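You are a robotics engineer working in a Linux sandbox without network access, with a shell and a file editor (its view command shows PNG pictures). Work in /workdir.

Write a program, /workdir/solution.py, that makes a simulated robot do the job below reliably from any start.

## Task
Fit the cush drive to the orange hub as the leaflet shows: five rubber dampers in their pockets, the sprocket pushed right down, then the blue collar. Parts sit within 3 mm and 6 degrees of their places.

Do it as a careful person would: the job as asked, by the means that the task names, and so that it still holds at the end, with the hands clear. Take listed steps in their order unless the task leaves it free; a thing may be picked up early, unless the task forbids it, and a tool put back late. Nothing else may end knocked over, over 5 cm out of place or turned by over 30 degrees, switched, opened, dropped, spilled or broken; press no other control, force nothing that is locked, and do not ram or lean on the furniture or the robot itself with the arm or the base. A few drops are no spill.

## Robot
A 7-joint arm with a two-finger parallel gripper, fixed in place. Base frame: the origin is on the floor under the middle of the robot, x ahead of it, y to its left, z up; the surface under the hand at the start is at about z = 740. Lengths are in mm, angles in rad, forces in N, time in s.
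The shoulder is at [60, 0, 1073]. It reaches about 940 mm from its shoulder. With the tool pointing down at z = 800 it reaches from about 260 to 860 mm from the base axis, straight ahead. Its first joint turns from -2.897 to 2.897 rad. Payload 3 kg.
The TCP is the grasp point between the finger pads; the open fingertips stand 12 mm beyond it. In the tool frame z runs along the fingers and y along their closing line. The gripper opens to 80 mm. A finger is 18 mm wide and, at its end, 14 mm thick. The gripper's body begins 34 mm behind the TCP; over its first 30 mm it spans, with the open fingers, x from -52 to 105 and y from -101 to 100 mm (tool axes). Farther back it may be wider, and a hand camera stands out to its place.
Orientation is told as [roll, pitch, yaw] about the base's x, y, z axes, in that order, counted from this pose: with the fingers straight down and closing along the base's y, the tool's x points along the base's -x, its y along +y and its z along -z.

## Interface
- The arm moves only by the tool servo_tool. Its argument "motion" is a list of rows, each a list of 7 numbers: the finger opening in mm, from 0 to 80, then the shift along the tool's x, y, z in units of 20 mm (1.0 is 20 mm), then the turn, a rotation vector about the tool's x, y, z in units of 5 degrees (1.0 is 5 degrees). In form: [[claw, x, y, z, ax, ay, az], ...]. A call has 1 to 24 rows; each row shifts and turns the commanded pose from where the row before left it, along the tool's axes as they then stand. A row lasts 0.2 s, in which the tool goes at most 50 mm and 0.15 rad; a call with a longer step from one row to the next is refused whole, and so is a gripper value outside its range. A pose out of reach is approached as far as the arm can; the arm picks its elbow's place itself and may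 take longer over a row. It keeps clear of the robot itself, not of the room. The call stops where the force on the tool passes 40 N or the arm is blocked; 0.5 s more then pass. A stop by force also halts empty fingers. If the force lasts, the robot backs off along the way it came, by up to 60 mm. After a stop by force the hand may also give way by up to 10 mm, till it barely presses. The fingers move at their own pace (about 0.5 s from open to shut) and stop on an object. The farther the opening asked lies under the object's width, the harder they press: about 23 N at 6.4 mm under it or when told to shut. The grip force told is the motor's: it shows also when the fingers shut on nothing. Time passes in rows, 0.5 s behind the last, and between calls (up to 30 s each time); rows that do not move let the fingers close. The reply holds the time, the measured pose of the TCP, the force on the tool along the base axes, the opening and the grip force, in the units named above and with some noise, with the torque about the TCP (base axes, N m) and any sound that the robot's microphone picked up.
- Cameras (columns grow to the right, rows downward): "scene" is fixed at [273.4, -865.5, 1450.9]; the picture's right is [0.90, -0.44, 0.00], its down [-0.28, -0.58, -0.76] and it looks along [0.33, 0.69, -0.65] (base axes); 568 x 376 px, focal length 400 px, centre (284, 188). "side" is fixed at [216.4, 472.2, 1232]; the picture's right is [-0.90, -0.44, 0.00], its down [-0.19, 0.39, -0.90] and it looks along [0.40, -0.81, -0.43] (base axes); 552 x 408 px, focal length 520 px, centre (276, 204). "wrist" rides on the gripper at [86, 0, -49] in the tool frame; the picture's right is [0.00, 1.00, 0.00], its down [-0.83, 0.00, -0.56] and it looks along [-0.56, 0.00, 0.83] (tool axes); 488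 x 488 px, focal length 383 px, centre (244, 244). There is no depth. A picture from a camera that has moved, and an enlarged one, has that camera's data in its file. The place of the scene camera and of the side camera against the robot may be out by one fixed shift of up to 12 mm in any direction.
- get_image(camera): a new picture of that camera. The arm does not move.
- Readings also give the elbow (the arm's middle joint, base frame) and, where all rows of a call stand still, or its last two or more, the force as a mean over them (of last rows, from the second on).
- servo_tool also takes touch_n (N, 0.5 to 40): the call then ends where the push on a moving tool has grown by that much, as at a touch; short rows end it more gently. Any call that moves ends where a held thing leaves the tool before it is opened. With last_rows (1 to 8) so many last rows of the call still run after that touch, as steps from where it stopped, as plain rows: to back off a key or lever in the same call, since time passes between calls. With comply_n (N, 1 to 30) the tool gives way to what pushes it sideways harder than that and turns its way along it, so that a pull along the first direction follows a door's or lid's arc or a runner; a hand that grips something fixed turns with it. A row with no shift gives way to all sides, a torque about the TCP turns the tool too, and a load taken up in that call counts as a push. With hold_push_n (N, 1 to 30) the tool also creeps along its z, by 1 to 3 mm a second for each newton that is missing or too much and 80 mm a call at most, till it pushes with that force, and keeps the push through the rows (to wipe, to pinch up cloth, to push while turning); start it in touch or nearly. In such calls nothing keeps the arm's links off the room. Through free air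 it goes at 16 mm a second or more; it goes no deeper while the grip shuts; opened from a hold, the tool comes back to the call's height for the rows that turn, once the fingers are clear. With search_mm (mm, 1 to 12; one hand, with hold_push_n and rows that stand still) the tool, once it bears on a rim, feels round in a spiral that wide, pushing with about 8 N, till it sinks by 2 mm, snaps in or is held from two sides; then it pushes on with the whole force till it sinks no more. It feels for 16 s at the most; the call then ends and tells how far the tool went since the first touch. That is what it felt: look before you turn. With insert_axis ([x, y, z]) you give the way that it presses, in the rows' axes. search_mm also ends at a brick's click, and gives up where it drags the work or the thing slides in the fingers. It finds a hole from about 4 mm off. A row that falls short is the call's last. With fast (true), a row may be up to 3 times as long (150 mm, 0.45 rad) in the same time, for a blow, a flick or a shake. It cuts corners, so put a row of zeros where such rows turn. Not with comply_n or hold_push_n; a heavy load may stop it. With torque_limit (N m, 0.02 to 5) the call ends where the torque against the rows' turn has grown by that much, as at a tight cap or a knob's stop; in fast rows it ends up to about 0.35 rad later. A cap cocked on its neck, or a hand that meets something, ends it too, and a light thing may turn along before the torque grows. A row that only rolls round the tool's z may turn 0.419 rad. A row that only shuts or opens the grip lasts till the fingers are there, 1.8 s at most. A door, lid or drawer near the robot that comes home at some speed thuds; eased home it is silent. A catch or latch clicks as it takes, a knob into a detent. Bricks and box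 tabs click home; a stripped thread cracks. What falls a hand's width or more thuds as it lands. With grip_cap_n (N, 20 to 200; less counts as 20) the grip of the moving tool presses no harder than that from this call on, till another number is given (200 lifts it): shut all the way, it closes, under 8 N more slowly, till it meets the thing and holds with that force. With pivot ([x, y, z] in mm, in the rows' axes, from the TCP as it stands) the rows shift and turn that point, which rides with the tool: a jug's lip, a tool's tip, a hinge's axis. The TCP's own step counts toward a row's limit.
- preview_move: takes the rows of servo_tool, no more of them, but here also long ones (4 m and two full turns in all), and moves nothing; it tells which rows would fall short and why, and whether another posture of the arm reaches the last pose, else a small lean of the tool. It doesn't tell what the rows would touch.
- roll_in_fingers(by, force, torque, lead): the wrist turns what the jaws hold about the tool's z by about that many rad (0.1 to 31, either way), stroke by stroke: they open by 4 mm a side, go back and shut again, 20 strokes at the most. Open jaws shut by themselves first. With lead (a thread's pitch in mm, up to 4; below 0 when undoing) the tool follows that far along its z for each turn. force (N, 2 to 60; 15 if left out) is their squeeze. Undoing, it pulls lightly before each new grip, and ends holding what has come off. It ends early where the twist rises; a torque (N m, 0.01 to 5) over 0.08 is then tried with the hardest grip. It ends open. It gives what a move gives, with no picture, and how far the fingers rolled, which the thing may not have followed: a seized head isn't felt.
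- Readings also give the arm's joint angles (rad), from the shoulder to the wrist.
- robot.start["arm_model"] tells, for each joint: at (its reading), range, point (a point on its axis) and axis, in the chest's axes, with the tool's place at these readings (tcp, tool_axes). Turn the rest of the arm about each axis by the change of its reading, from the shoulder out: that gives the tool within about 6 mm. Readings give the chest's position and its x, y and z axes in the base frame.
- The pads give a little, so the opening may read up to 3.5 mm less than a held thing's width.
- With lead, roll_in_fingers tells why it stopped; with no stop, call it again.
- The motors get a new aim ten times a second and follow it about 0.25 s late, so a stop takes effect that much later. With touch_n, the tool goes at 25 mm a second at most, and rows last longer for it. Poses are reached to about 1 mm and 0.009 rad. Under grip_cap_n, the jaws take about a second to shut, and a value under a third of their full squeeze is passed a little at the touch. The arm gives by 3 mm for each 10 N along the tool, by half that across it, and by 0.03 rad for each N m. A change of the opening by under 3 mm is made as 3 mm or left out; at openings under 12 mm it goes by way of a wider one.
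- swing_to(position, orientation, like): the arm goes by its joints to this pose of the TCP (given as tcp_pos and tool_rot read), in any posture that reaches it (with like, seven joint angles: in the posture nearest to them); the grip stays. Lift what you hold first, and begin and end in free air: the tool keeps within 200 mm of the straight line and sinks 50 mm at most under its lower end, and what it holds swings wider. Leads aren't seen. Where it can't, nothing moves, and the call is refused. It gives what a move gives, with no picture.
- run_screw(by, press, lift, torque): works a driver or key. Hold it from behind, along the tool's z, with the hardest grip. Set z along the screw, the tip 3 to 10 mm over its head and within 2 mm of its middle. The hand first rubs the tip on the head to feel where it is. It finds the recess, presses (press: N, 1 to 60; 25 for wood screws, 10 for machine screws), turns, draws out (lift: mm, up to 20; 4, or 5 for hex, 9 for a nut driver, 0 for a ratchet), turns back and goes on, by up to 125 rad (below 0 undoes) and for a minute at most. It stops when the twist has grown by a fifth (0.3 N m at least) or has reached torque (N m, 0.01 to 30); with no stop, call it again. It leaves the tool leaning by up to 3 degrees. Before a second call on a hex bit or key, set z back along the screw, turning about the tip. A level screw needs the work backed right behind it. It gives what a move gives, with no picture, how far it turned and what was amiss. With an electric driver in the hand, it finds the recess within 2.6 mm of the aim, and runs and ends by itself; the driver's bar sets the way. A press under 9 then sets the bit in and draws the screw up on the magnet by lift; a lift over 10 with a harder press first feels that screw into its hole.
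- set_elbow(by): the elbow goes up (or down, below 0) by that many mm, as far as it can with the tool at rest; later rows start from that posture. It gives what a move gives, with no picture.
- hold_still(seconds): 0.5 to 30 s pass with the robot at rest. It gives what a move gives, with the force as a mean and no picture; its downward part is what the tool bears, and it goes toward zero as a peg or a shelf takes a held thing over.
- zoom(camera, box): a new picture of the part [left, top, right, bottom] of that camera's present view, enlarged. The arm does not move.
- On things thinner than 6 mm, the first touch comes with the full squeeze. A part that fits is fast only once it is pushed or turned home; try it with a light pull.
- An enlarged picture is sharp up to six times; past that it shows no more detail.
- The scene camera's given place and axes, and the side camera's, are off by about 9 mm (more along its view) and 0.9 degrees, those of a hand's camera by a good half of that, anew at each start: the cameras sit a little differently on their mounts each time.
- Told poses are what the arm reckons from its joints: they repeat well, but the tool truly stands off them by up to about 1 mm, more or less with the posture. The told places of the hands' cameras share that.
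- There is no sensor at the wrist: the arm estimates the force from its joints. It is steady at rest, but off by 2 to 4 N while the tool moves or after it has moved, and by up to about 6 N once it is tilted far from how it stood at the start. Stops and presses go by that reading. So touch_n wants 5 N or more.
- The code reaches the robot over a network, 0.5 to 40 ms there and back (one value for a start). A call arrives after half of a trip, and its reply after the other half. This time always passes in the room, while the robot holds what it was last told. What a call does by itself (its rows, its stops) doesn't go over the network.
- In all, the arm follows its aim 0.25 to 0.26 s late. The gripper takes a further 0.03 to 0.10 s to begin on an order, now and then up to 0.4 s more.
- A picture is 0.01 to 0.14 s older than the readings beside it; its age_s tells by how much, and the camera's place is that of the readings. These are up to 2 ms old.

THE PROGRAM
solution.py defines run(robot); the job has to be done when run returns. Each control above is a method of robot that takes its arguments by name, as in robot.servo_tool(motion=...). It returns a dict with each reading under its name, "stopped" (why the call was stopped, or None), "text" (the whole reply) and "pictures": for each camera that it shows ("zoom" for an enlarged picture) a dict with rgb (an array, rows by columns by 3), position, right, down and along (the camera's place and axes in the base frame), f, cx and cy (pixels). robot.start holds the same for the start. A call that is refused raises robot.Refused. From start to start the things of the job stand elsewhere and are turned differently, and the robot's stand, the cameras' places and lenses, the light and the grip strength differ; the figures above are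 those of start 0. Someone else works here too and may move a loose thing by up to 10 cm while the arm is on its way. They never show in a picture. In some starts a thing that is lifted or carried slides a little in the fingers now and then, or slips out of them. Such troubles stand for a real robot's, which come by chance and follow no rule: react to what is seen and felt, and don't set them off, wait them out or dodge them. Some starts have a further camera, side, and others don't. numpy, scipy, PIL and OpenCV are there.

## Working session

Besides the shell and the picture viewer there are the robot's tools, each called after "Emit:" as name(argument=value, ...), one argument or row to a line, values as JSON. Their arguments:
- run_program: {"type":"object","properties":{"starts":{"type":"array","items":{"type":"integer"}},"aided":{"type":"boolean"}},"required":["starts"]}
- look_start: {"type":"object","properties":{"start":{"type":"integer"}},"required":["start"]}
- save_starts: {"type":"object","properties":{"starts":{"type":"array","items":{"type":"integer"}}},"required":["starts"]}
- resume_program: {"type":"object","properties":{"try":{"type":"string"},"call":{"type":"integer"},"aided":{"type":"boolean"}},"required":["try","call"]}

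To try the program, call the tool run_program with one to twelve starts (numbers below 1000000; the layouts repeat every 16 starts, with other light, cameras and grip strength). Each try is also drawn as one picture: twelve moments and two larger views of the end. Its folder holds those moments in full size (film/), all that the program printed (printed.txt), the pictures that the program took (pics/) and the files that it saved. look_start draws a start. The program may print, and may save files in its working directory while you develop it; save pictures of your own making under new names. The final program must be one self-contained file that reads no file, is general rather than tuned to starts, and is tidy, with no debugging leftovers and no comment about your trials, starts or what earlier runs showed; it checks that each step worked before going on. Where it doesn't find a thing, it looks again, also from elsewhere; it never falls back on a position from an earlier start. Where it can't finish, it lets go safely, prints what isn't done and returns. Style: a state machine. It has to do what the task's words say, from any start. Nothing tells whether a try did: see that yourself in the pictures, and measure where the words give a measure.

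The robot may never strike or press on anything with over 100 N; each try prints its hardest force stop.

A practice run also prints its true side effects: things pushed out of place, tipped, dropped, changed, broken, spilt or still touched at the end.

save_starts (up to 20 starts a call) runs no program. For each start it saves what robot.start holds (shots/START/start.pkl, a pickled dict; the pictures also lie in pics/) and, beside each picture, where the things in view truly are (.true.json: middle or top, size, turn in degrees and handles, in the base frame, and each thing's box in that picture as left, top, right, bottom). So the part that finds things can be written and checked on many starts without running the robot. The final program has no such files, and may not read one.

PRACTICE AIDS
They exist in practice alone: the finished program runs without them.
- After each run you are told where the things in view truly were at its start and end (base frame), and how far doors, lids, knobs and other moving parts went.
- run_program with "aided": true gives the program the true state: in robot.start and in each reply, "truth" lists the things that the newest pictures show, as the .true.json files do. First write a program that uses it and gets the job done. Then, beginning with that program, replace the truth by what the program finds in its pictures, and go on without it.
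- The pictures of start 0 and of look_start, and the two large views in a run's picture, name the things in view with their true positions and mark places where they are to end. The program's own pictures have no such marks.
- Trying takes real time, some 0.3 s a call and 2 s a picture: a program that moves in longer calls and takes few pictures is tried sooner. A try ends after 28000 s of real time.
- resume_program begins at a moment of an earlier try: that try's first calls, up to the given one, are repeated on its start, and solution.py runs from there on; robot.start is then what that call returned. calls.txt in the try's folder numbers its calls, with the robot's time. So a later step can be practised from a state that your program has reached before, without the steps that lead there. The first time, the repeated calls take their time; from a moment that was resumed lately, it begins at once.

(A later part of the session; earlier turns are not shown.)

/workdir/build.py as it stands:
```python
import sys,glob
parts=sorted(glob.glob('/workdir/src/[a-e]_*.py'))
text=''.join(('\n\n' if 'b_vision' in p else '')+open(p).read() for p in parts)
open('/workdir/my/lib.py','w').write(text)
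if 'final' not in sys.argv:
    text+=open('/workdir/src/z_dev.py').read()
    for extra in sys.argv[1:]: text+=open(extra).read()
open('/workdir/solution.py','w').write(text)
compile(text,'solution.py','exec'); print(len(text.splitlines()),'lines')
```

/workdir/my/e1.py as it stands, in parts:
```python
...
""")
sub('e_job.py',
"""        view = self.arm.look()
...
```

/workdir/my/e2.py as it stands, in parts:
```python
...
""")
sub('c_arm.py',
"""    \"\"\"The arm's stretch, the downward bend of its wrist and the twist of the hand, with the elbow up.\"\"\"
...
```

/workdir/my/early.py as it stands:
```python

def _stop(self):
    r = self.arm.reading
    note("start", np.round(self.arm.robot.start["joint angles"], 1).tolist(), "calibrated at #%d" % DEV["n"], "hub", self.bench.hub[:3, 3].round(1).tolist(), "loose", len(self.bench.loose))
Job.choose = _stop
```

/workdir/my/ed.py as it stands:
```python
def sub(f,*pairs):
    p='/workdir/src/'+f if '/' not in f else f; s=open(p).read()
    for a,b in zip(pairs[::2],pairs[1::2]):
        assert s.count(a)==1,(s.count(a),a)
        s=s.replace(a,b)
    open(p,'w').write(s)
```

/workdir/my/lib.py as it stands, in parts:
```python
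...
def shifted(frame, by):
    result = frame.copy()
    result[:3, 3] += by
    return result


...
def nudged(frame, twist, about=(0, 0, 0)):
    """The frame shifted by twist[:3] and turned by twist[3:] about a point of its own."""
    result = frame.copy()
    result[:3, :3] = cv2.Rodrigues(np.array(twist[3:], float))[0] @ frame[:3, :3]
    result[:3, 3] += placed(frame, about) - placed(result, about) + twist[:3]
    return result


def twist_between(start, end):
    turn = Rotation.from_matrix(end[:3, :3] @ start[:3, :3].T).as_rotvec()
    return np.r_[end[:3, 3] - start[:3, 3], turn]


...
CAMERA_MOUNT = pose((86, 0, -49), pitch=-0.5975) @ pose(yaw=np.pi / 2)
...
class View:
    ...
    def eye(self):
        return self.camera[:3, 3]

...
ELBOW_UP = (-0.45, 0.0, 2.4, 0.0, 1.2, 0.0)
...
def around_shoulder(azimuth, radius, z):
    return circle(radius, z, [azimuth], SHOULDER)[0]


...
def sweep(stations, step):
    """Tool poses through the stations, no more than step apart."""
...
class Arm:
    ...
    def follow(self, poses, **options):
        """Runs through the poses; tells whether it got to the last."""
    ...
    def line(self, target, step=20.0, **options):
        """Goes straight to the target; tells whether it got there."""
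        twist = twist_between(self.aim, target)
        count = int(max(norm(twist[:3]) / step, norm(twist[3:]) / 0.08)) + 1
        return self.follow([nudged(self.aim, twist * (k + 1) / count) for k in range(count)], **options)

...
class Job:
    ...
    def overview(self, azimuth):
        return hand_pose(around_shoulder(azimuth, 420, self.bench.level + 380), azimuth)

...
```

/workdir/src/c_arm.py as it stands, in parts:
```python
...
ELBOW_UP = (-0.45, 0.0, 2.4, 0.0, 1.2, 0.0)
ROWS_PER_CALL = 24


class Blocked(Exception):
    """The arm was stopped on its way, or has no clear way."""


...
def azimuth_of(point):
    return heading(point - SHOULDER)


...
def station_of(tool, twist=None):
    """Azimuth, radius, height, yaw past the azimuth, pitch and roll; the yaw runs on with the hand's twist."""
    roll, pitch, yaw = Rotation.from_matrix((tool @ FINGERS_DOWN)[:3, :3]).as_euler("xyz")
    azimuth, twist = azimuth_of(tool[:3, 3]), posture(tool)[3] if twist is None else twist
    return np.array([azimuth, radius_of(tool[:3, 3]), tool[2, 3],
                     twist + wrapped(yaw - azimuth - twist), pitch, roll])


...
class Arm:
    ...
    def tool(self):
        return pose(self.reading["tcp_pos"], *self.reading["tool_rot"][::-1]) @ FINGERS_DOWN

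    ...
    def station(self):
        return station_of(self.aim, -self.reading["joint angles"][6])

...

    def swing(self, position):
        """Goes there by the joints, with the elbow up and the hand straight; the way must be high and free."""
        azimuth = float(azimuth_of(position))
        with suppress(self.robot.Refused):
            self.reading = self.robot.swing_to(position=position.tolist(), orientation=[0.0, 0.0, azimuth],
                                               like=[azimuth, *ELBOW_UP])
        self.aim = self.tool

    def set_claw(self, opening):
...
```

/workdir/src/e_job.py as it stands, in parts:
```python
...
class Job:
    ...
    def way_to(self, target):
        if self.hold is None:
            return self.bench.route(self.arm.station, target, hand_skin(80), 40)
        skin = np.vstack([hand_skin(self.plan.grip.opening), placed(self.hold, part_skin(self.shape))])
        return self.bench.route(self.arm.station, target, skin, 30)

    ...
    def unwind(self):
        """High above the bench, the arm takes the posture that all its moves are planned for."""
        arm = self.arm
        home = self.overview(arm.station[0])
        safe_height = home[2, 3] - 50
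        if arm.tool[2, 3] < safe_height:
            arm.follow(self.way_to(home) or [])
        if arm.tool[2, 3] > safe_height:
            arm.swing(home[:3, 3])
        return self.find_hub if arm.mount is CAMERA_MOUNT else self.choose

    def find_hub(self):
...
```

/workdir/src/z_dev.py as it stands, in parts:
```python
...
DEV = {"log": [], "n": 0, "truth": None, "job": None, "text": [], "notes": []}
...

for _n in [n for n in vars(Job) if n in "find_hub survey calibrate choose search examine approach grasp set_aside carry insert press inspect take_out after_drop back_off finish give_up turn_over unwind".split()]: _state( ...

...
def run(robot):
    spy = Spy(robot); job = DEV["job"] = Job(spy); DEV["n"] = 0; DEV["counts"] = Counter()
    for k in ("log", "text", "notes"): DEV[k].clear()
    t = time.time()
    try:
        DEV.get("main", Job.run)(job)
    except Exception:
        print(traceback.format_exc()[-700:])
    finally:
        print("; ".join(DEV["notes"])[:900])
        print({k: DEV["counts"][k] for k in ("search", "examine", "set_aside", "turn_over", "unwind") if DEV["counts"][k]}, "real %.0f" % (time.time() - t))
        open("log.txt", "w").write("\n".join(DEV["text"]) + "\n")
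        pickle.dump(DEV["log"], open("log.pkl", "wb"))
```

View /workdir/my/posts.png

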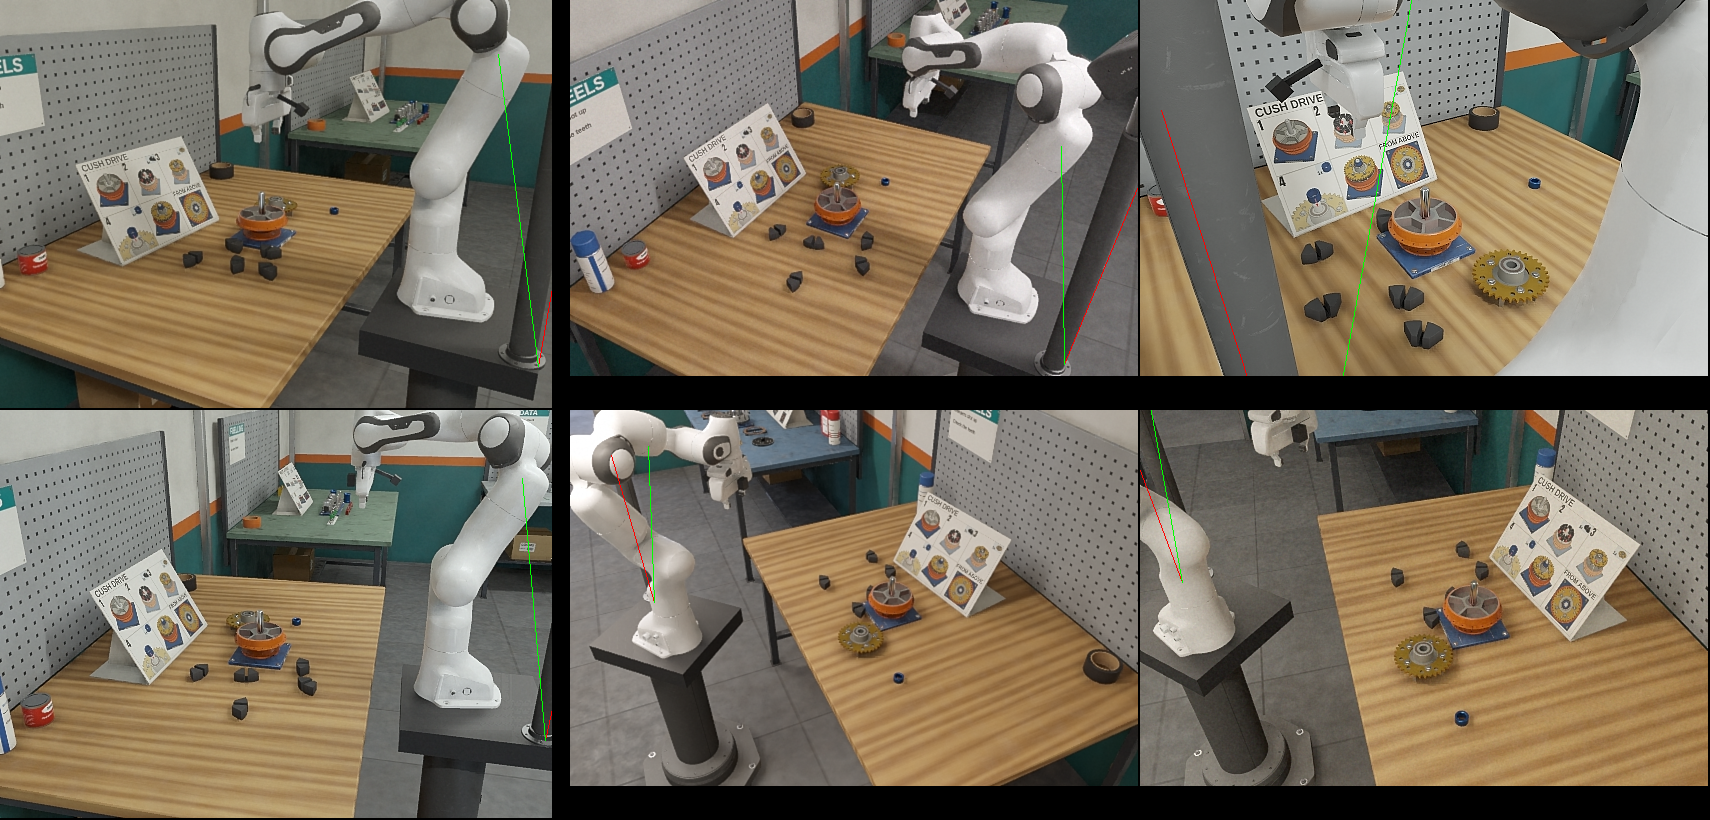

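```bash
cd /workdir; cat > my/probe.py <<'EOF'

def _m(job):
    arm = job.arm; r = arm.robot
    start = arm.aim
    def sw(pos, ori, like):
        try:
            x = r.swing_to(position=list(map(float, pos)), orientation=ori, **({} if like is None else dict(like=like))); print("SWUNG", x["t"], x["joint angles"], x["tcp_pos"], x["stopped"]); return True
        except r.Refused as e: return False
    def pv(name, twist):
        step = inv(start) @ nudged(start, np.array(twist, float))
        row = np.r_[80, step[:3, 3] / 20, twist_between(np.eye(4), step)[3:] / np.radians(5)]
        print(name, r.preview_move(motion=[row.tolist()])["text"][:260].replace("\n", " "))
    pv("out", (0, 200, 0, 0, 0, 0)); pv("out+x", (100, 250, 0, 0, 0, 0)); pv("up", (0, 0, 200, 0, 0, 0)); pv("down", (0, 0, -200, 0, 0, 0)); pv("-x", (-100, 0, 0, 0, 0, 0))
    pv("ry+", (0, 0, 0, 0, 1, 0)); pv("ry-", (0, 0, 0, 0, -1, 0)); pv("rz+", (0, 0, 0, 0, 0, 1)); pv("rz-", (0, 0, 0, 0, 0, -0.5))
    for k in range(6):
        ok = arm.line(shifted(arm.aim, np.array([0.0, 40, 0])))
        print("step", ok, arm.reading["joint angles"], arm.reading["elbow"], arm.reading["tcp_pos"], arm.reading["stopped"])
        az = 1.2
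        if sw(job.overview(az)[:3, 3], [0.0, 0.0, az], [az, *ELBOW_UP]): break
DEV["main"] = _m
EOF
python3 build.py my/probe.py
```

```text
2021 lines
```

Emit:
run_program(
  starts=[122],
  aided=true,
)

```text
start 122: the program ran to its end; ended at 8 s after 21 calls; force stops 0; side effects: none; picture: runs/041_start122/film.png
truly, at the start (base frame, mm): rubber damper middle [127.0, 464.0, 754.0], turned 44.0 degrees; rubber damper middle [211.0, 706.0, 754.0], turned 158.0 degrees; rubber damper middle [109.0, 372.0, 754.0], turned 45.0 degrees; rubber damper middle [-11.0, 520.0, 754.0], turned 88.0 degrees; rubber damper middle [33.0, 680.0, 754.0], turned -91.0 degrees; sprocket flange middle [324.0, 394.0, 768.0], turned 17.0 degrees; axle collar middle [633.0, 652.0, 749.0], turned -98.0 degrees
truly, at the end (base frame, mm): rubber damper middle [127.0, 464.0, 754.0], turned 44.0 degrees; rubber damper middle [211.0, 706.0, 754.0], turned 158.0 degrees; rubber damper middle [109.0, 372.0, 754.0], turned 45.0 degrees; rubber damper middle [-11.0, 520.0, 754.0], turned 88.0 degrees; rubber damper middle [33.0, 680.0, 754.0], turned -91.0 degrees; sprocket flange middle [324.0, 394.0, 768.0], turned 17.0 degrees; axle collar middle [633.0, 652.0, 749.0], turned -98.0 degrees
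out would fall short: row 1 (row 1: the arm would meet the robot's body; short by 30.0 mm and 0.0 rad; another posture of the arm reaches the last pose)
out+x would fall short: row 1 (row 1: the arm would meet the robot's body; short by 112.0 mm and 0.0 rad; another posture of the arm reaches the last pose)
up would fall short: row 1 (row 1: the arm would meet the robot's body; short by 148.0 mm and 0.0 rad; no clear posture reaches the last pose from here)
down every row is in reach
-x every row is in reach
ry+ would fall short: row 1 (row 1: the arm would meet the robot's body; short by 0.0 mm and 0.716 rad; another posture of the arm reaches the last pose)
ry- every row is in reach
rz+ every row is in reach
rz- every row is in reach
step True [0.468, -1.061, 0.983, 2.105, 0.827, 1.744, 1.281] [-196.9, -53.2, 1266.9] [-124.5, 401.5, 1180.0] None
step True [0.171, -1.269, 1.0, 1.97, 1.035, 1.939, 1.15] [-236.1, 19.0, 1209.7] [-124.8, 441.7, 1179.6] None
step True [0.075, -1.213, 1.068, 1.857, 1.056, 1.913, 1.176] [-227.0, 51.0, 1221.0] [-125.2, 481.1, 1180.0] None
step True [-0.054, -1.204, 1.121, 1.728, 1.11, 1.927, 1.19] [-218.0, 90.0, 1219.9] [-125.1, 521.0, 1179.5] None
step False [-0.084, -1.192, 1.14, 1.691, 1.115, 1.92, 1.201] [-214.1, 98.0, 1222.1] [-124.6, 532.0, 1179.8] None
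step False [-0.084, -1.194, 1.14, 1.693, 1.115, 1.92, 1.201] [-214.1, 98.0, 1222.1] [-124.7, 531.9, 1179.7] None

{} real 4
```

```bash
cd /workdir; cat > my/probe.py <<'EOF'

def _m(job):
    arm = job.arm; r = arm.robot
    def sw(az, rad, z, pitch, like=True):
        try:
            x = r.swing_to(position=around_shoulder(az, rad, z).tolist(), orientation=[0.0, pitch, az], **(dict(like=[az, *ELBOW_UP]) if like else {}))
            print("SWUNG", (az, rad, z, pitch, like), x["t"], x["joint angles"], x["tcp_pos"], x["stopped"]); arm.reading = x; arm.aim = arm.tool; return True
        except r.Refused as e: print("no", (az, rad, z, pitch, like), str(e)[:50]); return False
    if not (sw(3.1, 550, 1150, 0.0) or sw(3.1, 550, 1150, 0.0, False)):
        s = arm.station; e = s.copy(); e[0] = 2.3; e[1] = 520; f = e.copy(); f[0] = 3.1
        print(arm.follow(sweep([s, e, f], 40)), arm.reading["joint angles"], arm.reading["tcp_pos"], arm.reading["text"][:200])
    if not sw(3.1, 300, 1850, -2.0):
        sw(3.1, 550, 1500, -1.0); sw(3.1, 300, 1850, -2.0)
    sw(1.2, 300, 1850, -2.0)
    if not sw(1.2, 420, 1123, 0.0):
        sw(1.2, 550, 1500, -1.0); sw(1.2, 420, 1123, 0.0)
DEV["main"] = _m
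EOF
python3 build.py my/probe.py
```

```text
2018 lines
```

Emit:
run_program(
  starts=[122],
  aided=true,
)

```text
start 122: the program ran to its end; ended at 11 s after 4 calls; force stops 0; side effects: none; picture: runs/042_start122/film.png
truly, at the start (base frame, mm): rubber damper middle [127.0, 464.0, 754.0], turned 44.0 degrees; rubber damper middle [211.0, 706.0, 754.0], turned 158.0 degrees; rubber damper middle [109.0, 372.0, 754.0], turned 45.0 degrees; rubber damper middle [-11.0, 520.0, 754.0], turned 88.0 degrees; rubber damper middle [33.0, 680.0, 754.0], turned -91.0 degrees; sprocket flange middle [324.0, 394.0, 768.0], turned 17.0 degrees; axle collar middle [633.0, 652.0, 749.0], turned -98.0 degrees
truly, at the end (base frame, mm): rubber damper middle [127.0, 464.0, 754.0], turned 44.0 degrees; rubber damper middle [211.0, 706.0, 754.0], turned 158.0 degrees; rubber damper middle [109.0, 372.0, 754.0], turned 45.0 degrees; rubber damper middle [-11.0, 520.0, 754.0], turned 88.0 degrees; rubber damper middle [33.0, 680.0, 754.0], turned -91.0 degrees; sprocket flange middle [324.0, 394.0, 768.0], turned 17.0 degrees; axle collar middle [633.0, 652.0, 749.0], turned -98.0 degrees
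SWUNG (3.1, 550, 1150, 0.0, True) 3.4 [2.543, -0.042, 0.546, 1.906, 0.023, 1.274, -0.021] [-489.5, 22.8, 1150.1] None
SWUNG (3.1, 300, 1850, -2.0, True) 5.5 [2.676, -0.595, 0.202, 1.445, 0.628, 0.309, -0.393] [-239.7, 13.0, 1850.3] None
SWUNG (1.2, 300, 1850, -2.0, True) 8.1 [1.517, -0.59, -0.159, 1.464, -0.499, 0.272, 0.323] [168.8, 279.2, 1849.8] None
SWUNG (1.2, 420, 1123, 0.0, True) 10.8 [1.157, -0.426, 0.037, 2.374, 0.017, 1.196, -0.014] [211.9, 391.1, 1122.4] None

{} real 2
```

```bash
cd /workdir/my; cat > p.py <<'EOF'
from ed import sub
sub('c_arm.py','''    def swing(self, position):
        """Goes there by the joints, with the elbow up and the hand straight; the way must be high and free."""
        azimuth = float(azimuth_of(position))
        with suppress(self.robot.Refused):
            self.reading = self.robot.swing_to(position=position.tolist(), orientation=[0.0, 0.0, azimuth],
                                               like=[azimuth, *ELBOW_UP])
        self.aim = self.tool
''','''    def swing(self, azimuth, radius, z, pitch=0.0):
        """Goes there by the joints, elbow up, through free air; tells whether the arm found a way."""
        try:
            self.reading = self.robot.swing_to(position=around_shoulder(azimuth, radius, z).tolist(),
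                                               orientation=[0.0, pitch, azimuth], like=[azimuth, *ELBOW_UP])
        except self.robot.Refused:
            return False
        self.aim = self.tool
        return not self.reading["stopped"]
''','''ROWS_PER_CALL = 24
''','''ROWS_PER_CALL = 24
# A mast stands on the robot's pedestal, behind on the left; the arm is well clear of it up to this azimuth.
MAST_SIDE = 1.5
# Azimuth, radius, height and pitch on the way out from behind the mast: round the back and over the shoulder.
ROUND_THE_MAST = ((3.1, 550, 1150, 0.0), (3.1, 300, 1850, -2.0), (1.2, 300, 1850, -2.0), (1.2, 420, 1150, 0.0))
''')
sub('e_job.py','''        home = self.overview(arm.station[0])
        safe_height = home[2, 3] - 50
        if arm.tool[2, 3] < safe_height:
            arm.follow(self.way_to(home) or [])
        if arm.tool[2, 3] > safe_height:
            arm.swing(home[:3, 3])
        return self.find_hub if arm.mount is CAMERA_MOUNT else self.choose
''','''        home = self.overview(min(arm.station[0], MAST_SIDE))
        safe_height = home[2, 3] - 60
        if arm.tool[2, 3] < safe_height:
            arm.follow(self.way_to(home) or [])
        swung = arm.tool[2, 3] > safe_height and arm.swing(*station_of(home)[:3].tolist())
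        if arm.mount is not CAMERA_MOUNT:
            return self.choose
        return self.find_hub if swung or arm.station[0] < MAST_SIDE else self.unhook

    def unhook(self):
        """Brings an arm that starts with its forearm behind the mast round to the front."""
        for stop in ROUND_THE_MAST:
            if not self.arm.swing(*stop):
                break
        return self.find_hub
''')
sub('z_dev.py','turn_over unwind".split()','turn_over unwind unhook".split()','"turn_over", "unwind")','"turn_over", "unwind", "unhook")')
EOF
cat ed.py; python3 p.py; cd ..; python3 build.py my/early.py; grep -n "suppress" src/*.py
```

```text
def sub(f,*pairs):
    p='/workdir/src/'+f if '/' not in f else f; s=open(p).read()
    for a,b in zip(pairs[::2],pairs[1::2]):
        assert s.count(a)==1,(s.count(a),a)
        s=s.replace(a,b)
    open(p,'w').write(s)
2020 lines
src/a_shapes.py:9:from contextlib import suppress
src/e_job.py:432:            with suppress(Blocked, Dropped, self.arm.robot.Refused):
src/z_dev.py:5:np.set_printoptions(precision=1, suppress=True, linewidth=200)
```

Emit:
run_program(
  starts=[122,1034,1082,1306,26,1290,166,1258],
  aided=true,
)

```text
start 122: the program ran to its end; ended at 44 s after 31 calls; force stops 0; side effects: none; picture: runs/043_start122/film.png
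truly, at the start (base frame, mm): rubber damper middle [127.0, 464.0, 754.0], turned 44.0 degrees; rubber damper middle [211.0, 706.0, 754.0], turned 158.0 degrees; rubber damper middle [109.0, 372.0, 754.0], turned 45.0 degrees; rubber damper middle [-11.0, 520.0, 754.0], turned 88.0 degrees; rubber damper middle [33.0, 680.0, 754.0], turned -91.0 degrees; sprocket flange middle [324.0, 394.0, 768.0], turned 17.0 degrees; axle collar middle [633.0, 652.0, 749.0], turned -98.0 degrees
truly, at the end (base frame, mm): rubber damper middle [127.0, 464.0, 754.0], turned 44.0 degrees; rubber damper middle [211.0, 706.0, 754.0], turned 158.0 degrees; rubber damper middle [109.0, 372.0, 754.0], turned 45.0 degrees; rubber damper middle [-11.0, 520.0, 754.0], turned 88.0 degrees; rubber damper middle [33.0, 680.0, 754.0], turned -91.0 degrees; sprocket flange middle [324.0, 394.0, 768.0], turned 17.0 degrees; axle collar middle [633.0, 652.0, 749.0], turned -98.0 degrees; leaflet middle [211.0, 888.0, 873.0], turned 6.0 degrees
start [1.0, -0.8, 0.8, 2.2, 0.5, 1.5, 1.5] calibrated at #30 hub [250.1, 589.9, 824.4] loose 7
{'unwind': 1, 'unhook': 1} real 26

start 1034: the program ran to its end; ended at 33 s after 27 calls; force stops 0; side effects: none; picture: runs/043_start1034/film.png
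truly, at the start (base frame, mm): rubber damper middle [127.0, 464.0, 754.0], turned 44.0 degrees; rubber damper middle [211.0, 706.0, 754.0], turned 158.0 degrees; rubber damper middle [109.0, 372.0, 754.0], turned 45.0 degrees; rubber damper middle [-11.0, 520.0, 754.0], turned 88.0 degrees; rubber damper middle [33.0, 680.0, 754.0], turned -91.0 degrees; sprocket flange middle [324.0, 394.0, 768.0], turned 17.0 degrees; axle collar middle [633.0, 652.0, 749.0], turned -98.0 degrees
truly, at the end (base frame, mm): rubber damper middle [127.0, 464.0, 754.0], turned 44.0 degrees; rubber damper middle [211.0, 706.0, 754.0], turned 158.0 degrees; rubber damper middle [109.0, 372.0, 754.0], turned 45.0 degrees; rubber damper middle [-11.0, 520.0, 754.0], turned 88.0 degrees; rubber damper middle [33.0, 680.0, 754.0], turned -91.0 degrees; sprocket flange middle [324.0, 394.0, 768.0], turned 17.0 degrees; axle collar middle [633.0, 652.0, 749.0], turned -98.0 degrees; leaflet middle [212.0, 888.0, 873.0], turned 6.0 degrees
start [2.2, 0.1, -0.1, 1.9, 0.0, 1.1, 2.0] calibrated at #27 hub [251.0, 589.9, 824.1] loose 7
{'unwind': 1} real 27

start 1082: the program ran to its end; ended at 33 s after 27 calls; force stops 0; side effects: none; picture: runs/043_start1082/film.png
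truly, at the start (base frame, mm): rubber damper middle [127.0, 464.0, 754.0], turned 44.0 degrees; rubber damper middle [211.0, 706.0, 754.0], turned 158.0 degrees; rubber damper middle [109.0, 372.0, 754.0], turned 45.0 degrees; rubber damper middle [-11.0, 520.0, 754.0], turned 88.0 degrees; rubber damper middle [33.0, 680.0, 754.0], turned -91.0 degrees; sprocket flange middle [324.0, 394.0, 768.0], turned 17.0 degrees; axle collar middle [633.0, 652.0, 749.0], turned -98.0 degrees
truly, at the end (base frame, mm): rubber damper middle [127.0, 464.0, 754.0], turned 44.0 degrees; rubber damper middle [211.0, 706.0, 754.0], turned 158.0 degrees; rubber damper middle [109.0, 372.0, 754.0], turned 45.0 degrees; rubber damper middle [-11.0, 520.0, 754.0], turned 88.0 degrees; rubber damper middle [33.0, 680.0, 754.0], turned -91.0 degrees; sprocket flange middle [324.0, 394.0, 768.0], turned 17.0 degrees; axle collar middle [633.0, 652.0, 749.0], turned -98.0 degrees; leaflet middle [211.0, 888.0, 873.0], turned 6.0 degrees
start [1.0, -0.3, 0.8, 2.1, 0.2, 1.3, 1.7] calibrated at #27 hub [250.0, 589.9, 823.2] loose 6
{'unwind': 1} real 27

start 1306: the program ran to its end; ended at 33 s after 27 calls; force stops 0; side effects: none; picture: runs/043_start1306/film.png
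truly, at the start (base frame, mm): rubber damper middle [127.0, 464.0, 754.0], turned 44.0 degrees; rubber damper middle [211.0, 706.0, 754.0], turned 158.0 degrees; rubber damper middle [109.0, 372.0, 754.0], turned 45.0 degrees; rubber damper middle [-11.0, 520.0, 754.0], turned 88.0 degrees; rubber damper middle [33.0, 680.0, 754.0], turned -91.0 degrees; sprocket flange middle [324.0, 394.0, 768.0], turned 17.0 degrees; axle collar middle [633.0, 652.0, 749.0], turned -98.0 degrees
truly, at the end (base frame, mm): rubber damper middle [127.0, 464.0, 754.0], turned 44.0 degrees; rubber damper middle [211.0, 706.0, 754.0], turned 158.0 degrees; rubber damper middle [109.0, 372.0, 754.0], turned 45.0 degrees; rubber damper middle [-11.0, 520.0, 754.0], turned 88.0 degrees; rubber damper middle [33.0, 680.0, 754.0], turned -91.0 degrees; sprocket flange middle [324.0, 394.0, 768.0], turned 17.0 degrees; axle collar middle [633.0, 652.0, 749.0], turned -98.0 degrees; leaflet middle [212.0, 888.0, 873.0], turned 6.0 degrees
calibration error 0.31 z822.9; start [1.3, -0.3, 0.6, 2.0, 0.1, 1.3, 1.8] calibrated at #27 hub [249.8, 590.2, 822.9] loose 7
{'unwind': 1} real 24

start 26: the program ran to its end; ended at 33 s after 28 calls; force stops 0; side effects: none; picture: runs/043_start26/film.png
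truly, at the start (base frame, mm): rubber damper middle [127.0, 464.0, 754.0], turned 44.0 degrees; rubber damper middle [211.0, 706.0, 754.0], turned 158.0 degrees; rubber damper middle [109.0, 372.0, 754.0], turned 45.0 degrees; rubber damper middle [-11.0, 520.0, 754.0], turned 88.0 degrees; rubber damper middle [33.0, 680.0, 754.0], turned -91.0 degrees; sprocket flange middle [324.0, 394.0, 768.0], turned 17.0 degrees; axle collar middle [633.0, 652.0, 749.0], turned -98.0 degrees
truly, at the end (base frame, mm): rubber damper middle [127.0, 464.0, 754.0], turned 44.0 degrees; rubber damper middle [211.0, 706.0, 754.0], turned 158.0 degrees; rubber damper middle [109.0, 372.0, 754.0], turned 45.0 degrees; rubber damper middle [-11.0, 520.0, 754.0], turned 88.0 degrees; rubber damper middle [33.0, 680.0, 754.0], turned -91.0 degrees; sprocket flange middle [324.0, 394.0, 768.0], turned 17.0 degrees; axle collar middle [633.0, 652.0, 749.0], turned -98.0 degrees; leaflet middle [212.0, 888.0, 873.0], turned 6.0 degrees
start [0.5, -0.7, 0.1, 2.5, 0.0, 1.4, 0.5] calibrated at #28 hub [249.5, 590.6, 824.2] loose 7
{'unwind': 1} real 23

start 1290: the program ran to its end; ended at 32 s after 27 calls; force stops 0; side effects: none; picture: runs/043_start1290/film.png
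truly, at the start (base frame, mm): rubber damper middle [127.0, 464.0, 754.0], turned 44.0 degrees; rubber damper middle [211.0, 706.0, 754.0], turned 158.0 degrees; rubber damper middle [109.0, 372.0, 754.0], turned 45.0 degrees; rubber damper middle [-11.0, 520.0, 754.0], turned 88.0 degrees; rubber damper middle [33.0, 680.0, 754.0], turned -91.0 degrees; sprocket flange middle [324.0, 394.0, 768.0], turned 17.0 degrees; axle collar middle [633.0, 652.0, 749.0], turned -98.0 degrees
truly, at the end (base frame, mm): rubber damper middle [127.0, 464.0, 754.0], turned 44.0 degrees; rubber damper middle [211.0, 706.0, 754.0], turned 158.0 degrees; rubber damper middle [109.0, 372.0, 754.0], turned 45.0 degrees; rubber damper middle [-11.0, 520.0, 754.0], turned 88.0 degrees; rubber damper middle [33.0, 680.0, 754.0], turned -91.0 degrees; sprocket flange middle [324.0, 394.0, 768.0], turned 17.0 degrees; axle collar middle [633.0, 652.0, 749.0], turned -98.0 degrees; leaflet middle [212.0, 888.0, 873.0], turned 6.0 degrees
start [1.5, -0.6, -0.4, 2.3, -0.2, 1.4, 1.3] calibrated at #27 hub [250.3, 589.9, 823.7] loose 7
{'unwind': 1} real 24

start 166: the program ran to its end; ended at 34 s after 28 calls; force stops 0; side effects: none; picture: runs/043_start166/film.png
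truly, at the start (base frame, mm): rubber damper middle [446.0, -28.0, 754.0], turned 13.0 degrees; rubber damper middle [593.0, 53.0, 754.0], turned 104.0 degrees; rubber damper middle [413.0, 75.0, 754.0], turned 47.0 degrees; rubber damper middle [561.0, 223.0, 754.0], turned -174.0 degrees; rubber damper middle [732.0, 63.0, 754.0], turned 162.0 degrees; sprocket flange middle [682.0, -289.0, 768.0], turned 39.0 degrees; axle collar middle [528.0, -358.0, 749.0], turned -94.0 degrees
truly, at the end (base frame, mm): rubber damper middle [446.0, -28.0, 754.0], turned 13.0 degrees; rubber damper middle [593.0, 53.0, 754.0], turned 104.0 degrees; rubber damper middle [413.0, 75.0, 754.0], turned 47.0 degrees; rubber damper middle [561.0, 223.0, 754.0], turned -174.0 degrees; rubber damper middle [732.0, 63.0, 754.0], turned 162.0 degrees; sprocket flange middle [682.0, -289.0, 768.0], turned 39.0 degrees; axle collar middle [528.0, -358.0, 749.0], turned -94.0 degrees; leaflet middle [932.0, -75.0, 873.0], turned -93.0 degrees
start [-0.0, -0.5, -0.8, 2.2, -0.4, 1.4, -0.6] calibrated at #28 hub [590.1, -99.8, 823.8] loose 7
{'unwind': 1} real 28

start 1258: the program ran to its end; ended at 33 s after 27 calls; force stops 0; side effects: none; picture: runs/043_start1258/film.png
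truly, at the start (base frame, mm): rubber damper middle [127.0, 464.0, 754.0], turned 44.0 degrees; rubber damper middle [211.0, 706.0, 754.0], turned 158.0 degrees; rubber damper middle [109.0, 372.0, 754.0], turned 45.0 degrees; rubber damper middle [-11.0, 520.0, 754.0], turned 88.0 degrees; rubber damper middle [33.0, 680.0, 754.0], turned -91.0 degrees; sprocket flange middle [324.0, 394.0, 768.0], turned 17.0 degrees; axle collar middle [633.0, 652.0, 749.0], turned -98.0 degrees
truly, at the end (base frame, mm): rubber damper middle [127.0, 464.0, 754.0], turned 44.0 degrees; rubber damper middle [211.0, 706.0, 754.0], turned 158.0 degrees; rubber damper middle [109.0, 372.0, 754.0], turned 45.0 degrees; rubber damper middle [-11.0, 520.0, 754.0], turned 88.0 degrees; rubber damper middle [33.0, 680.0, 754.0], turned -91.0 degrees; sprocket flange middle [324.0, 394.0, 768.0], turned 17.0 degrees; axle collar middle [633.0, 652.0, 749.0], turned -98.0 degrees; leaflet middle [212.0, 888.0, 873.0], turned 6.0 degrees
start [1.0, -0.2, 0.7, 2.0, 0.1, 1.3, 1.7] calibrated at #27 hub [250.1, 590.1, 824.5] loose 6
{'unwind': 1} real 25
```

```bash
cd /workdir; python3 build.py final; awk 'length>120' solution.py | wc -l; python3 -m pyflakes solution.py 2>&1 | head; cat src/a_shapes.py
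```

```text
1915 lines
0
python3.13: No module named pyflakes
"""Fits the cush drive to its hub: five dampers, the sprocket, then the collar.

The parts are found by fitting their known shapes to the hand camera's pictures.
Lengths are in mm, angles in rad, forces in N; a pose is a 4 x 4 matrix.
"""
import heapq
import itertools
from collections import Counter
from contextlib import suppress
from dataclasses import dataclass
from functools import cached_property, lru_cache

import cv2
import numpy as np
from numpy.linalg import inv, norm
from scipy.ndimage import map_coordinates
from scipy.spatial import ConvexHull
from scipy.spatial.transform import Rotation

# ------------------------------------------------------------------ geometry

TURN = 2 * np.pi
SECTOR = TURN / 5
UP = np.array([0.0, 0.0, 1.0])
FINGERS_DOWN = np.diag([-1.0, 1.0, -1.0, 1.0])


def pose(xyz=(0, 0, 0), yaw=0.0, pitch=0.0, roll=0.0):
    (cr, cp, cy), (sr, sp, sy) = np.cos([roll, pitch, yaw]), np.sin([roll, pitch, yaw])
    return np.array([[cy * cp, cy * sp * sr - sy * cr, cy * sp * cr + sy * sr, xyz[0]],
                     [sy * cp, sy * sp * sr + cy * cr, sy * sp * cr - cy * sr, xyz[1]],
                     [-sp, cp * sr, cp * cr, xyz[2]],
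                     [0, 0, 0, 1]])


def placed(frame, points):
    return np.asarray(points, float) @ frame[:3, :3].T + frame[:3, 3]


def shifted(frame, by):
    result = frame.copy()
    result[:3, 3] += by
    return result


def raised(frame, height):
    return shifted(frame, height * UP)


def nudged(frame, twist, about=(0, 0, 0)):
    """The frame shifted by twist[:3] and turned by twist[3:] about a point of its own."""
    result = frame.copy()
    result[:3, :3] = cv2.Rodrigues(np.array(twist[3:], float))[0] @ frame[:3, :3]
    result[:3, 3] += placed(frame, about) - placed(result, about) + twist[:3]
    return result


def twist_between(start, end):
    turn = Rotation.from_matrix(end[:3, :3] @ start[:3, :3].T).as_rotvec()
    return np.r_[end[:3, 3] - start[:3, 3], turn]


def alike(first, second, distance, angle):
    twist = twist_between(first, second)
    return norm(twist[:3]) < distance and norm(twist[3:]) < angle


def wrapped(angle):
    return (angle + np.pi) % TURN - np.pi


def heading(vector):
    return np.arctan2(vector[1], vector[0])


def unit(vectors):
    return vectors / (norm(vectors, axis=-1, keepdims=True) + 1e-12)


def circle(radius, z=0.0, angles=24, centre=(0, 0)):
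    """Points on a level circle, at the given angles or at that many even steps."""
    if np.isscalar(angles):
        angles = np.arange(angles) * TURN / angles
    return np.stack([centre[0] + radius * np.cos(angles), centre[1] + radius * np.sin(angles),
                     np.full(len(angles), float(z))], 1)


class Solid:
    """A convex body."""

    def __init__(self, corners):
        self.corners = np.array(corners, float)
        self.low, self.high = self.corners.min(0), self.corners.max(0)

    @cached_property
    def planes(self):
        return np.unique(ConvexHull(self.corners).equations.round(5), axis=0)

    def distance(self, points, limit):
        """A lower bound of the distance to the nearest of the points, capped at limit."""
        near = points[((points > self.low - limit) & (points < self.high + limit)).all(1)]
        if not len(near):
            return limit
        return min(limit, (near @ self.planes[:, :3].T + self.planes[:, 3]).max(1).min())

    def skin(self, spacing):
        """Points all over the surface, about that far apart."""
        points = []
        for triangle in self.corners[ConvexHull(self.corners).simplices]:
            count = int(norm(triangle - np.roll(triangle, 1, 0), axis=1).max() / spacing) + 1
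            weights = [(i, j, count - i - j) for i in range(count + 1) for j in range(count + 1 - i)]
            points.append(np.array(weights) @ triangle / count)
        points = np.vstack([self.corners] + points)
        return points[np.unique(np.round(points / spacing), axis=0, return_index=True)[1]]

    def scatter(self, count):
        """Points spread evenly by area over the surface, and the way out at each."""
        hull = ConvexHull(self.corners)
        triangles = self.corners[hull.simplices]
        areas = np.cumsum(norm(np.cross(*np.diff(triangles, axis=1).swapaxes(0, 1)), axis=1))
        which = np.searchsorted(areas, (np.arange(count) + 0.5) / count * areas[-1])
        weights = np.random.default_rng(0).dirichlet((1, 1, 1), count)
        return (weights[:, None] @ triangles[which])[:, 0], hull.equations[which, :3]


def block(xs, ys, zs):
    return Solid(list(itertools.product(xs, ys, zs)))


def drum(radius, low, high, centre=(0, 0), sides=24):
    return Solid(np.vstack([circle(radius, z, sides, centre) for z in (low, high)]))


def prism(profile, ys):
    return Solid([(x, y, z) for x, z in profile for y in ys])


# -------------------------------------------------------------------- shapes

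# Colour weights that grow from the inside of an edge to its outside; EITHER takes any contrast.
BRIGHTER = np.array([0.5, 0.35, 0.15])
REDDER = np.array([0.7, 0.0, -0.7])
GOLDER = np.array([0.2, 0.6, -0.8])
EITHER = np.zeros(3)


class Edges:
    """Points on a shape's edges, with the way out across each edge and its colour cue."""

    def __init__(self, points, outward, tangents, cue):
        self.points, self.outward, self.tangents = points, outward, tangents
        self.cues = np.broadcast_to(cue, points.shape)

    @classmethod
    def level(cls, points, outward, cue):
        outward = np.broadcast_to(outward, points.shape)
        return cls(points, outward, np.cross(UP, outward), cue)

    @classmethod
    def ring(cls, radius, z, angles, cue, centre=(0, 0)):
        return cls.level(circle(radius, z, angles, centre), circle(1, 0, angles), cue)

    @classmethod
    def joined(cls, pieces):
        return cls(*(np.vstack([getattr(piece, name) for piece in pieces])
                     for name in ("points", "outward", "tangents", "cues")))

    def only(self, keep):
        return Edges(self.points[keep], self.outward[keep], self.tangents[keep], self.cues[keep])

    def turned(self, yaw):
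        frame = pose(yaw=yaw)
        return Edges(*(placed(frame, a) for a in (self.points, self.outward, self.tangents)), self.cues)


def outline(view, frame, solids, cue):
    """The edges along which these solids stand out from their background."""
    eye = placed(inv(frame), view.eye)
    pieces = []
    for solid in solids:
        pixels = view.project(placed(frame, solid.corners))
        order = cv2.convexHull(pixels.astype(np.float32), returnPoints=False)[:, 0]
        closed = np.r_[order, order[0]]
        run = np.r_[0, np.cumsum(norm(np.diff(pixels[closed], axis=0), axis=1))]
        marks = (np.arange(70) + 0.5) * run[-1] / 70
        side = np.searchsorted(run, marks) - 1
        tangents = np.diff(solid.corners[closed], axis=0)[side]
        share = (marks - run[side]) / np.diff(run)[side]
        points = solid.corners[closed[side]] + share[:, None] * tangents
        outward = unit(np.cross(tangents, points - eye))
        outward *= np.sign(((points - solid.corners.mean(0)) * outward).sum(1))[:, None]
        others = [(frame, other) for other in solids if other is not solid]
        free = view.outside(others, placed(frame, points), 2)
        pieces.append(Edges(points, outward, unit(tangents), cue).only(free))
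    return Edges.joined(pieces)


@dataclass(frozen=True)
class Grip:
    """Where the pads' middle goes on a part and the line they close along; fits: good for fitting it."""
    point: tuple
    axis: tuple
    width: float
    opening: float
    fits: bool


@dataclass(frozen=True)
class Fitting:
    """How a part goes in. Heights are over its seat; the push is made with the fingertips."""
    mouth: float
    release: float
    touch: float
    push_point: tuple
    push_opening: float


class Hub:
    """Origin: the middle of the top face; x runs along a rib."""
    colour, cue, grey_radius = "orange", REDDER, 67.42
    rim = np.vstack([circle(71, -12, 36), circle(75, -22, 36)])
    middle = (0, 0, 0)
    height = 84.0
    pocket_depth = 20.0
    axle_height = 66.0
    axle = Solid(np.vstack([drum(10, 0, 61).corners, circle(7, axle_height)]))
    body = [drum(71.5, -25, 0), drum(79.5, -26, -21), drum(62, -72, -26)]

    def __init__(self):
        pocket = [Edges.ring(65.25, 0, np.linspace(-0.5, 0.5, 12), EITHER),
                  Edges.level(np.linspace((26.5, -12, 0), (26.5, 12, 0), 6), (1, 0, 0), EITHER)]
        for side in (-1, 1):
            rib = np.linspace((36, -3.08 * side, 0), (62, -3.08 * side, 0), 7)
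            pocket.append(Edges.level(rib, (0, 1, 0), EITHER).turned(side * SECTOR / 2))
        self.spokes = Edges.joined([Edges.joined(pocket).turned((k + 0.5) * SECTOR) for k in range(5)])
        self.seam = Edges.ring(self.grey_radius, 0, 120, self.cue)
        self.flange = Edges.ring(79.0, -25.3, 120, -REDDER)

    def edges(self, view, frame):
        eye = placed(inv(frame), view.eye)
        facing = (unit(eye - self.flange.points) * self.flange.outward).sum(1) > 0.15
        edges = Edges.joined([self.spokes, self.seam, self.flange.only(facing)])
        return edges.only(view.outside([(frame, self.axle)], placed(frame, edges.points), 4))


# Each of the three kinds of part tells:
#   solids: its body; coloured and uncoloured: where it shows its colour; dots, normals: points of that surface
#   cell, yaws: the grid and the headings on which it is searched for in a picture
#   count: how many are fitted; lean: the hand's lean when fitting it; softness: its share of the grip's give
#   rests: the faces that it can lie on, each with the regrips that it then needs before it can be fitted


class Damper:
    """Origin: the middle of the underside; x points to the round outer face."""
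    name, colour = "damper", "dark"
    middle = (0, 0, 14)
    height = 28.0
    cell = 1.5
    yaws = np.arange(36) * TURN / 36
    seat_radius = 46.0
    count, lean, softness = 5, 0.175, 0.62
    grips = (Grip((8.5, 0, 26), (0, 1, 0), 70.4, 80, True), Grip((8.5, 0, 16), (0, 1, 0), 70.4, 80, False),
             *(Grip((0, y, 19), (1, 0, 0), 38, 56, False) for y in (0, -9, 9)),
             *(Grip((5, y, 14), (0, 0, 1), 28, 46, False) for y in (0, -18, 18)))
    rests = (((0, 0, -1), 0), ((1, 0, 0), 1), ((-1, 0, 0), 1), ((0, 0, 1), 2),
             ((-0.588, 0.809, 0), 2), ((-0.588, -0.809, 0), 2))
    fitting = Fitting(24, 15.5, 8, (4, 0, 28), 14)

    def __init__(self):
        lobe = np.vstack([self.section(z, inset)
                          for z, inset in ((0, 1.2), (3, 0), (26, 0), (28, 1.2))])
        self.solids = [Solid(lobe), Solid(lobe * (1, -1, 1)), block((-16, 16), (-5.8, 5.8), (0, 3))]
        self.coloured, self.uncoloured = self.solids, []
        self.dots, self.normals = Solid(np.vstack([lobe, lobe * (1, -1, 1)])).scatter(240)

    def section(self, z, inset):
        inner, outer, rib, slot = 27 + inset, 64.9 - inset, 3.54 + inset, 4.52 + inset
        half = SECTOR / 2
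        arc = np.linspace(half - np.arcsin(rib / outer), np.arcsin(slot / outer), 6)
        flat = [(inner, slot, z), (inner, (inner * np.sin(half) - rib) / np.cos(half), z)]
        return np.vstack([flat, circle(outer, z, arc)]) - (self.seat_radius, 0, 0)

    def edges(self, view, frame):
        edges = outline(view, frame, self.solids, BRIGHTER)
        edges.cues = np.where(edges.points[:, 2:] > 27.5, EITHER, edges.cues)
        return edges.only(np.abs(edges.points[:, 1]) > 4.4)

    def seats(self, hub):
        seat = pose((self.seat_radius, 0, -Hub.pocket_depth))
        return [hub @ pose(yaw=(k + 0.5) * SECTOR) @ seat for k in range(5)]


class Sprocket:
    """Origin: on the axis, level with the vanes' lower ends; x points to a bolt."""
    name, colour = "sprocket", "gold"
    middle = (0, 0, 34)
    height = 56.0
    cell = 1.5
    yaws = np.arange(18) * SECTOR / 18
    seat_level = -15.3
    count, lean, softness = 1, 0.0, 0.0
    grips = tuple(Grip((0, 0, 52.5), tuple(axis), 50, 62, True) for axis in circle(1, 0, 20)[:10])
    rests = (((0, 0, -1), 0),)
    fitting = Fitting(80, 20, 15, (0, 0, 56), 27)

    def __init__(self):
        bolts, holes = circle(47, 0, 5), circle(57, 0, (np.arange(10) + 0.5) * TURN / 10)
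        self.boss = drum(25, 29, 56)
        self.heads = [drum(5.5, 36, 41, bolt, 8) for bolt in bolts]
        self.solids = [drum(74, 24, 35), drum(62, 0, 24), self.boss] + self.heads
        self.coloured = [drum(70.5, 30, 34)]
        self.uncoloured = [self.boss, drum(36, 33.9, 34)]
        self.uncoloured += [drum(8.4, 34, 35, bolt) for bolt in bolts]
        self.uncoloured += [drum(5, 33.9, 34, hole) for hole in holes]
        dots = np.vstack([circle(radius, 34, radius) for radius in (40, 47, 56, 63, 70)])
        self.dots = dots[[min(solid.distance(dot[None], 1) for solid in self.uncoloured) > 0.5 for dot in dots]]
        self.normals = np.tile(UP, (len(self.dots), 1))
        self.top = Edges.joined([Edges.ring(10.25, 56, 24, BRIGHTER), Edges.ring(15.93, 56, 40, -BRIGHTER),
                                 Edges.ring(21.4, 56, 50, BRIGHTER)])
        self.face = Edges.joined([Edges.ring(8.6, 35.2, 16, GOLDER, bolt) for bolt in bolts]
                                 + [Edges.ring(5, 34.75, 12, EITHER, hole) for hole in holes])

    def edges(self, view, frame):
        standing = [(frame, solid) for solid in [self.boss] + self.heads]
        seen = view.outside(standing, placed(frame, self.face.points), 2)
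        edges = Edges.joined([self.top, self.face.only(seen)])
        return edges.only(unit(placed(inv(frame), view.eye) - edges.points)[:, 2] > 0.3)

    def seats(self, hub):
        return [hub @ pose((0, 0, self.seat_level), k * SECTOR) for k in range(5)]


class Upturned:
    """The sprocket on its back. Origin: the middle of its flange; x runs along a vane."""
    colour, cue, grey_radius = "gold", GOLDER, 62.0
    rim = circle(66, -6, 36)
    middle = (0, 0, 0)
    height = 32.0
    grip = Grip((51, 0, 14), (0, 1, 0), 8, 30, False)

    def __init__(self):
        vane = np.vstack([block((30, 60), (-4, 4), (0, 18)).corners, block((30, 60), (-2.5, 2.5), (24,)).corners])
        self.vanes = [Solid(placed(pose(yaw=k * SECTOR), vane)) for k in range(5)]
        self.solids = [drum(73, -10, -6), drum(62, -6, 0), drum(25, -self.height, -10)] + self.vanes
        self.spokes = Edges.joined([
            Edges.level(np.linspace((33, y, z), (57, y, z), 6), (0, 1, 0), EITHER).turned(k * SECTOR)
            for y, z in ((-2.5, 24), (2.5, 24), (-4, 0), (4, 0)) for k in range(5)])
        self.rings = Edges.joined([Edges.ring(self.grey_radius, 0, 120, self.cue),
                                   Edges.ring(10.4, 8, 24, BRIGHTER)])

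    def edges(self, view, frame):
        seen = view.outside([(frame, vane) for vane in self.vanes], placed(frame, self.rings.points), 2)
        return Edges.joined([self.spokes, self.rings.only(seen)])


class Collar:
    """Origin: the middle of the lower end."""
    name, colour = "collar", "blue"
    middle = (0, 0, 9)
    height = 18.0
    cell = 1.0
    yaws = (0.0,)
    seat_level = Sprocket.seat_level + Sprocket.height
    count, lean, softness = 1, 0.0, 0.0
    grips = tuple(Grip((0, 0, 12), tuple(axis), 32, 52, True) for axis in circle(1, 0, 24)[:12])
    rests = (((0, 0, -1), 0), ((0, 0, 1), 0), *((tuple(side), 1) for side in circle(1, 0, 24)))
    fitting = Fitting(30, 16, 10, (0, 0, 18), 24)

    def __init__(self):
        rings = ((15.3, 0), (16, 0.7), (16, 17.3), (15.3, 18))
        self.solids = [Solid(np.vstack([circle(radius, z, 32) for radius, z in rings]))]
        self.coloured, self.uncoloured = [drum(16, 14, 18)], [drum(8, 17.9, 18)]
        self.dots, self.normals = self.solids[0].scatter(120)

    def edges(self, view, frame):
        """The outline, the rim of the end that faces the camera, and the two ends of the bore."""
        eye, radial = placed(inv(frame), view.eye) - self.middle, circle(1, 0, 36)
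        end, toward, steep = np.sign(eye[2]) * UP, radial @ unit(eye), abs(unit(eye)[2])
        outer = outline(view, frame, self.solids, REDDER)
        outer.cues = np.where((outer.points - self.middle) @ end[:, None] < 8, EITHER, outer.cues)
        if steep < 0.4:
            return outer
        lip = 1.2 * (toward > steep)[:, None] * (radial + end)
        through = norm((10.4 * radial + (eye - 10.4 * radial) * 15.6 / (abs(eye[2]) + 7.8))[:, :2], axis=1) < 9.9
        return Edges.joined([outer,
                             Edges.level(self.middle + 16 * radial + 8.3 * end, radial, REDDER).only(toward > 0.15),
                             Edges.level(self.middle + 10.4 * radial + 7.8 * end + lip, -radial, REDDER),
                             Edges.level(self.middle + 10.4 * radial - 7.8 * end, -radial, EITHER).only(through)])

    def seats(self, hub):
        return [hub @ pose((0, 0, self.seat_level), k * TURN / 12) for k in range(12)]


HUB, DAMPER, SPROCKET, UPTURNED, COLLAR = Hub(), Damper(), Sprocket(), Upturned(), Collar()

# The jig's plate has its origin on the bench under the hub, the leaflet at the middle of its foot.
PLATE = [block((-81, 81), (-81, 81), (0, 12))] + [
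    drum(7, 12, 19, corner, 8) for corner in itertools.product((-69, 69), repeat=2)]
LEAFLET = prism([(-8, 0), (141, 274), (200, 0)], (-220, 220))

PAD_MIDDLE = (0, 0, 3)
FINGERTIP = 12.0
HAND = [block((-20, 20), (-101, 101), (-110, -34)),
        block((-53, -28), (-16, 16), (-82, -44)),
        prism([(73, -62), (95, -49), (111, -70), (91, -84)], (-16, 16)),
        prism([(22, -87), (22, -100), (82, -78), (80, -68)], (-7, 7))]
WRIST = drum(90, -300, -110, sides=12)
HAND_SKIN = np.vstack([solid.skin(7) for solid in HAND] + [WRIST.skin(20)])
HAND_CORNERS = np.vstack([solid.corners for solid in HAND + [WRIST]])
CAMERA_MOUNT = pose((86, 0, -49), pitch=-0.5975) @ pose(yaw=np.pi / 2)


@lru_cache(maxsize=None)
def fingers(opening):
    tip = prism([(-9, -6), (9, -6), (9, 10), (7, 12), (-7, 12), (-9, 10)], (0, 14)).corners
    shank = np.vstack([block((-10, 10), (8, 14.5), (-6,)).corners,
                       block((-11.5, 11.5), (11, 26), (-34, -22)).corners])
    return [Solid((corners + (0, opening / 2, 0)) * (1, side, 1))
            for corners in (tip, shank) for side in (-1, 1)]


@lru_cache(maxsize=None)
def hand_skin(opening):
    return np.vstack([HAND_SKIN] + [solid.skin(4) for solid in fingers(opening)])


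@lru_cache(maxsize=None)
def part_skin(shape):
    return np.vstack([solid.skin(6) for solid in shape.solids])


def hand_pose(point, yaw, lean=0.0, roll=0.0):
    """The tool with the pads' middle at the point, leaning by lean toward its camera's side."""
    frame = pose(point, yaw, roll=roll) @ pose(pitch=-lean) @ FINGERS_DOWN
    return shifted(frame, -frame[:3, :3] @ PAD_MIDDLE)


def fingertips(opening):
    return np.vstack([solid.corners for solid in fingers(opening)[:2]])


@dataclass(eq=False)
class Part:
    shape: object
    frame: np.ndarray
    seen_from: float = np.inf
    support: float = 0.0
    examined: bool = False

    @property
    def middle(self):
        return placed(self.frame, self.shape.middle)

    @property
    def bodies(self):
        return [(self.frame, solid) for solid in self.shape.solids]


def bodies_of(parts):
    return [body for part in parts for body in part.bodies]


def turned_over(shape, frame):
    return frame @ pose((0, 0, 2 * shape.middle[2]), roll=np.pi)
```

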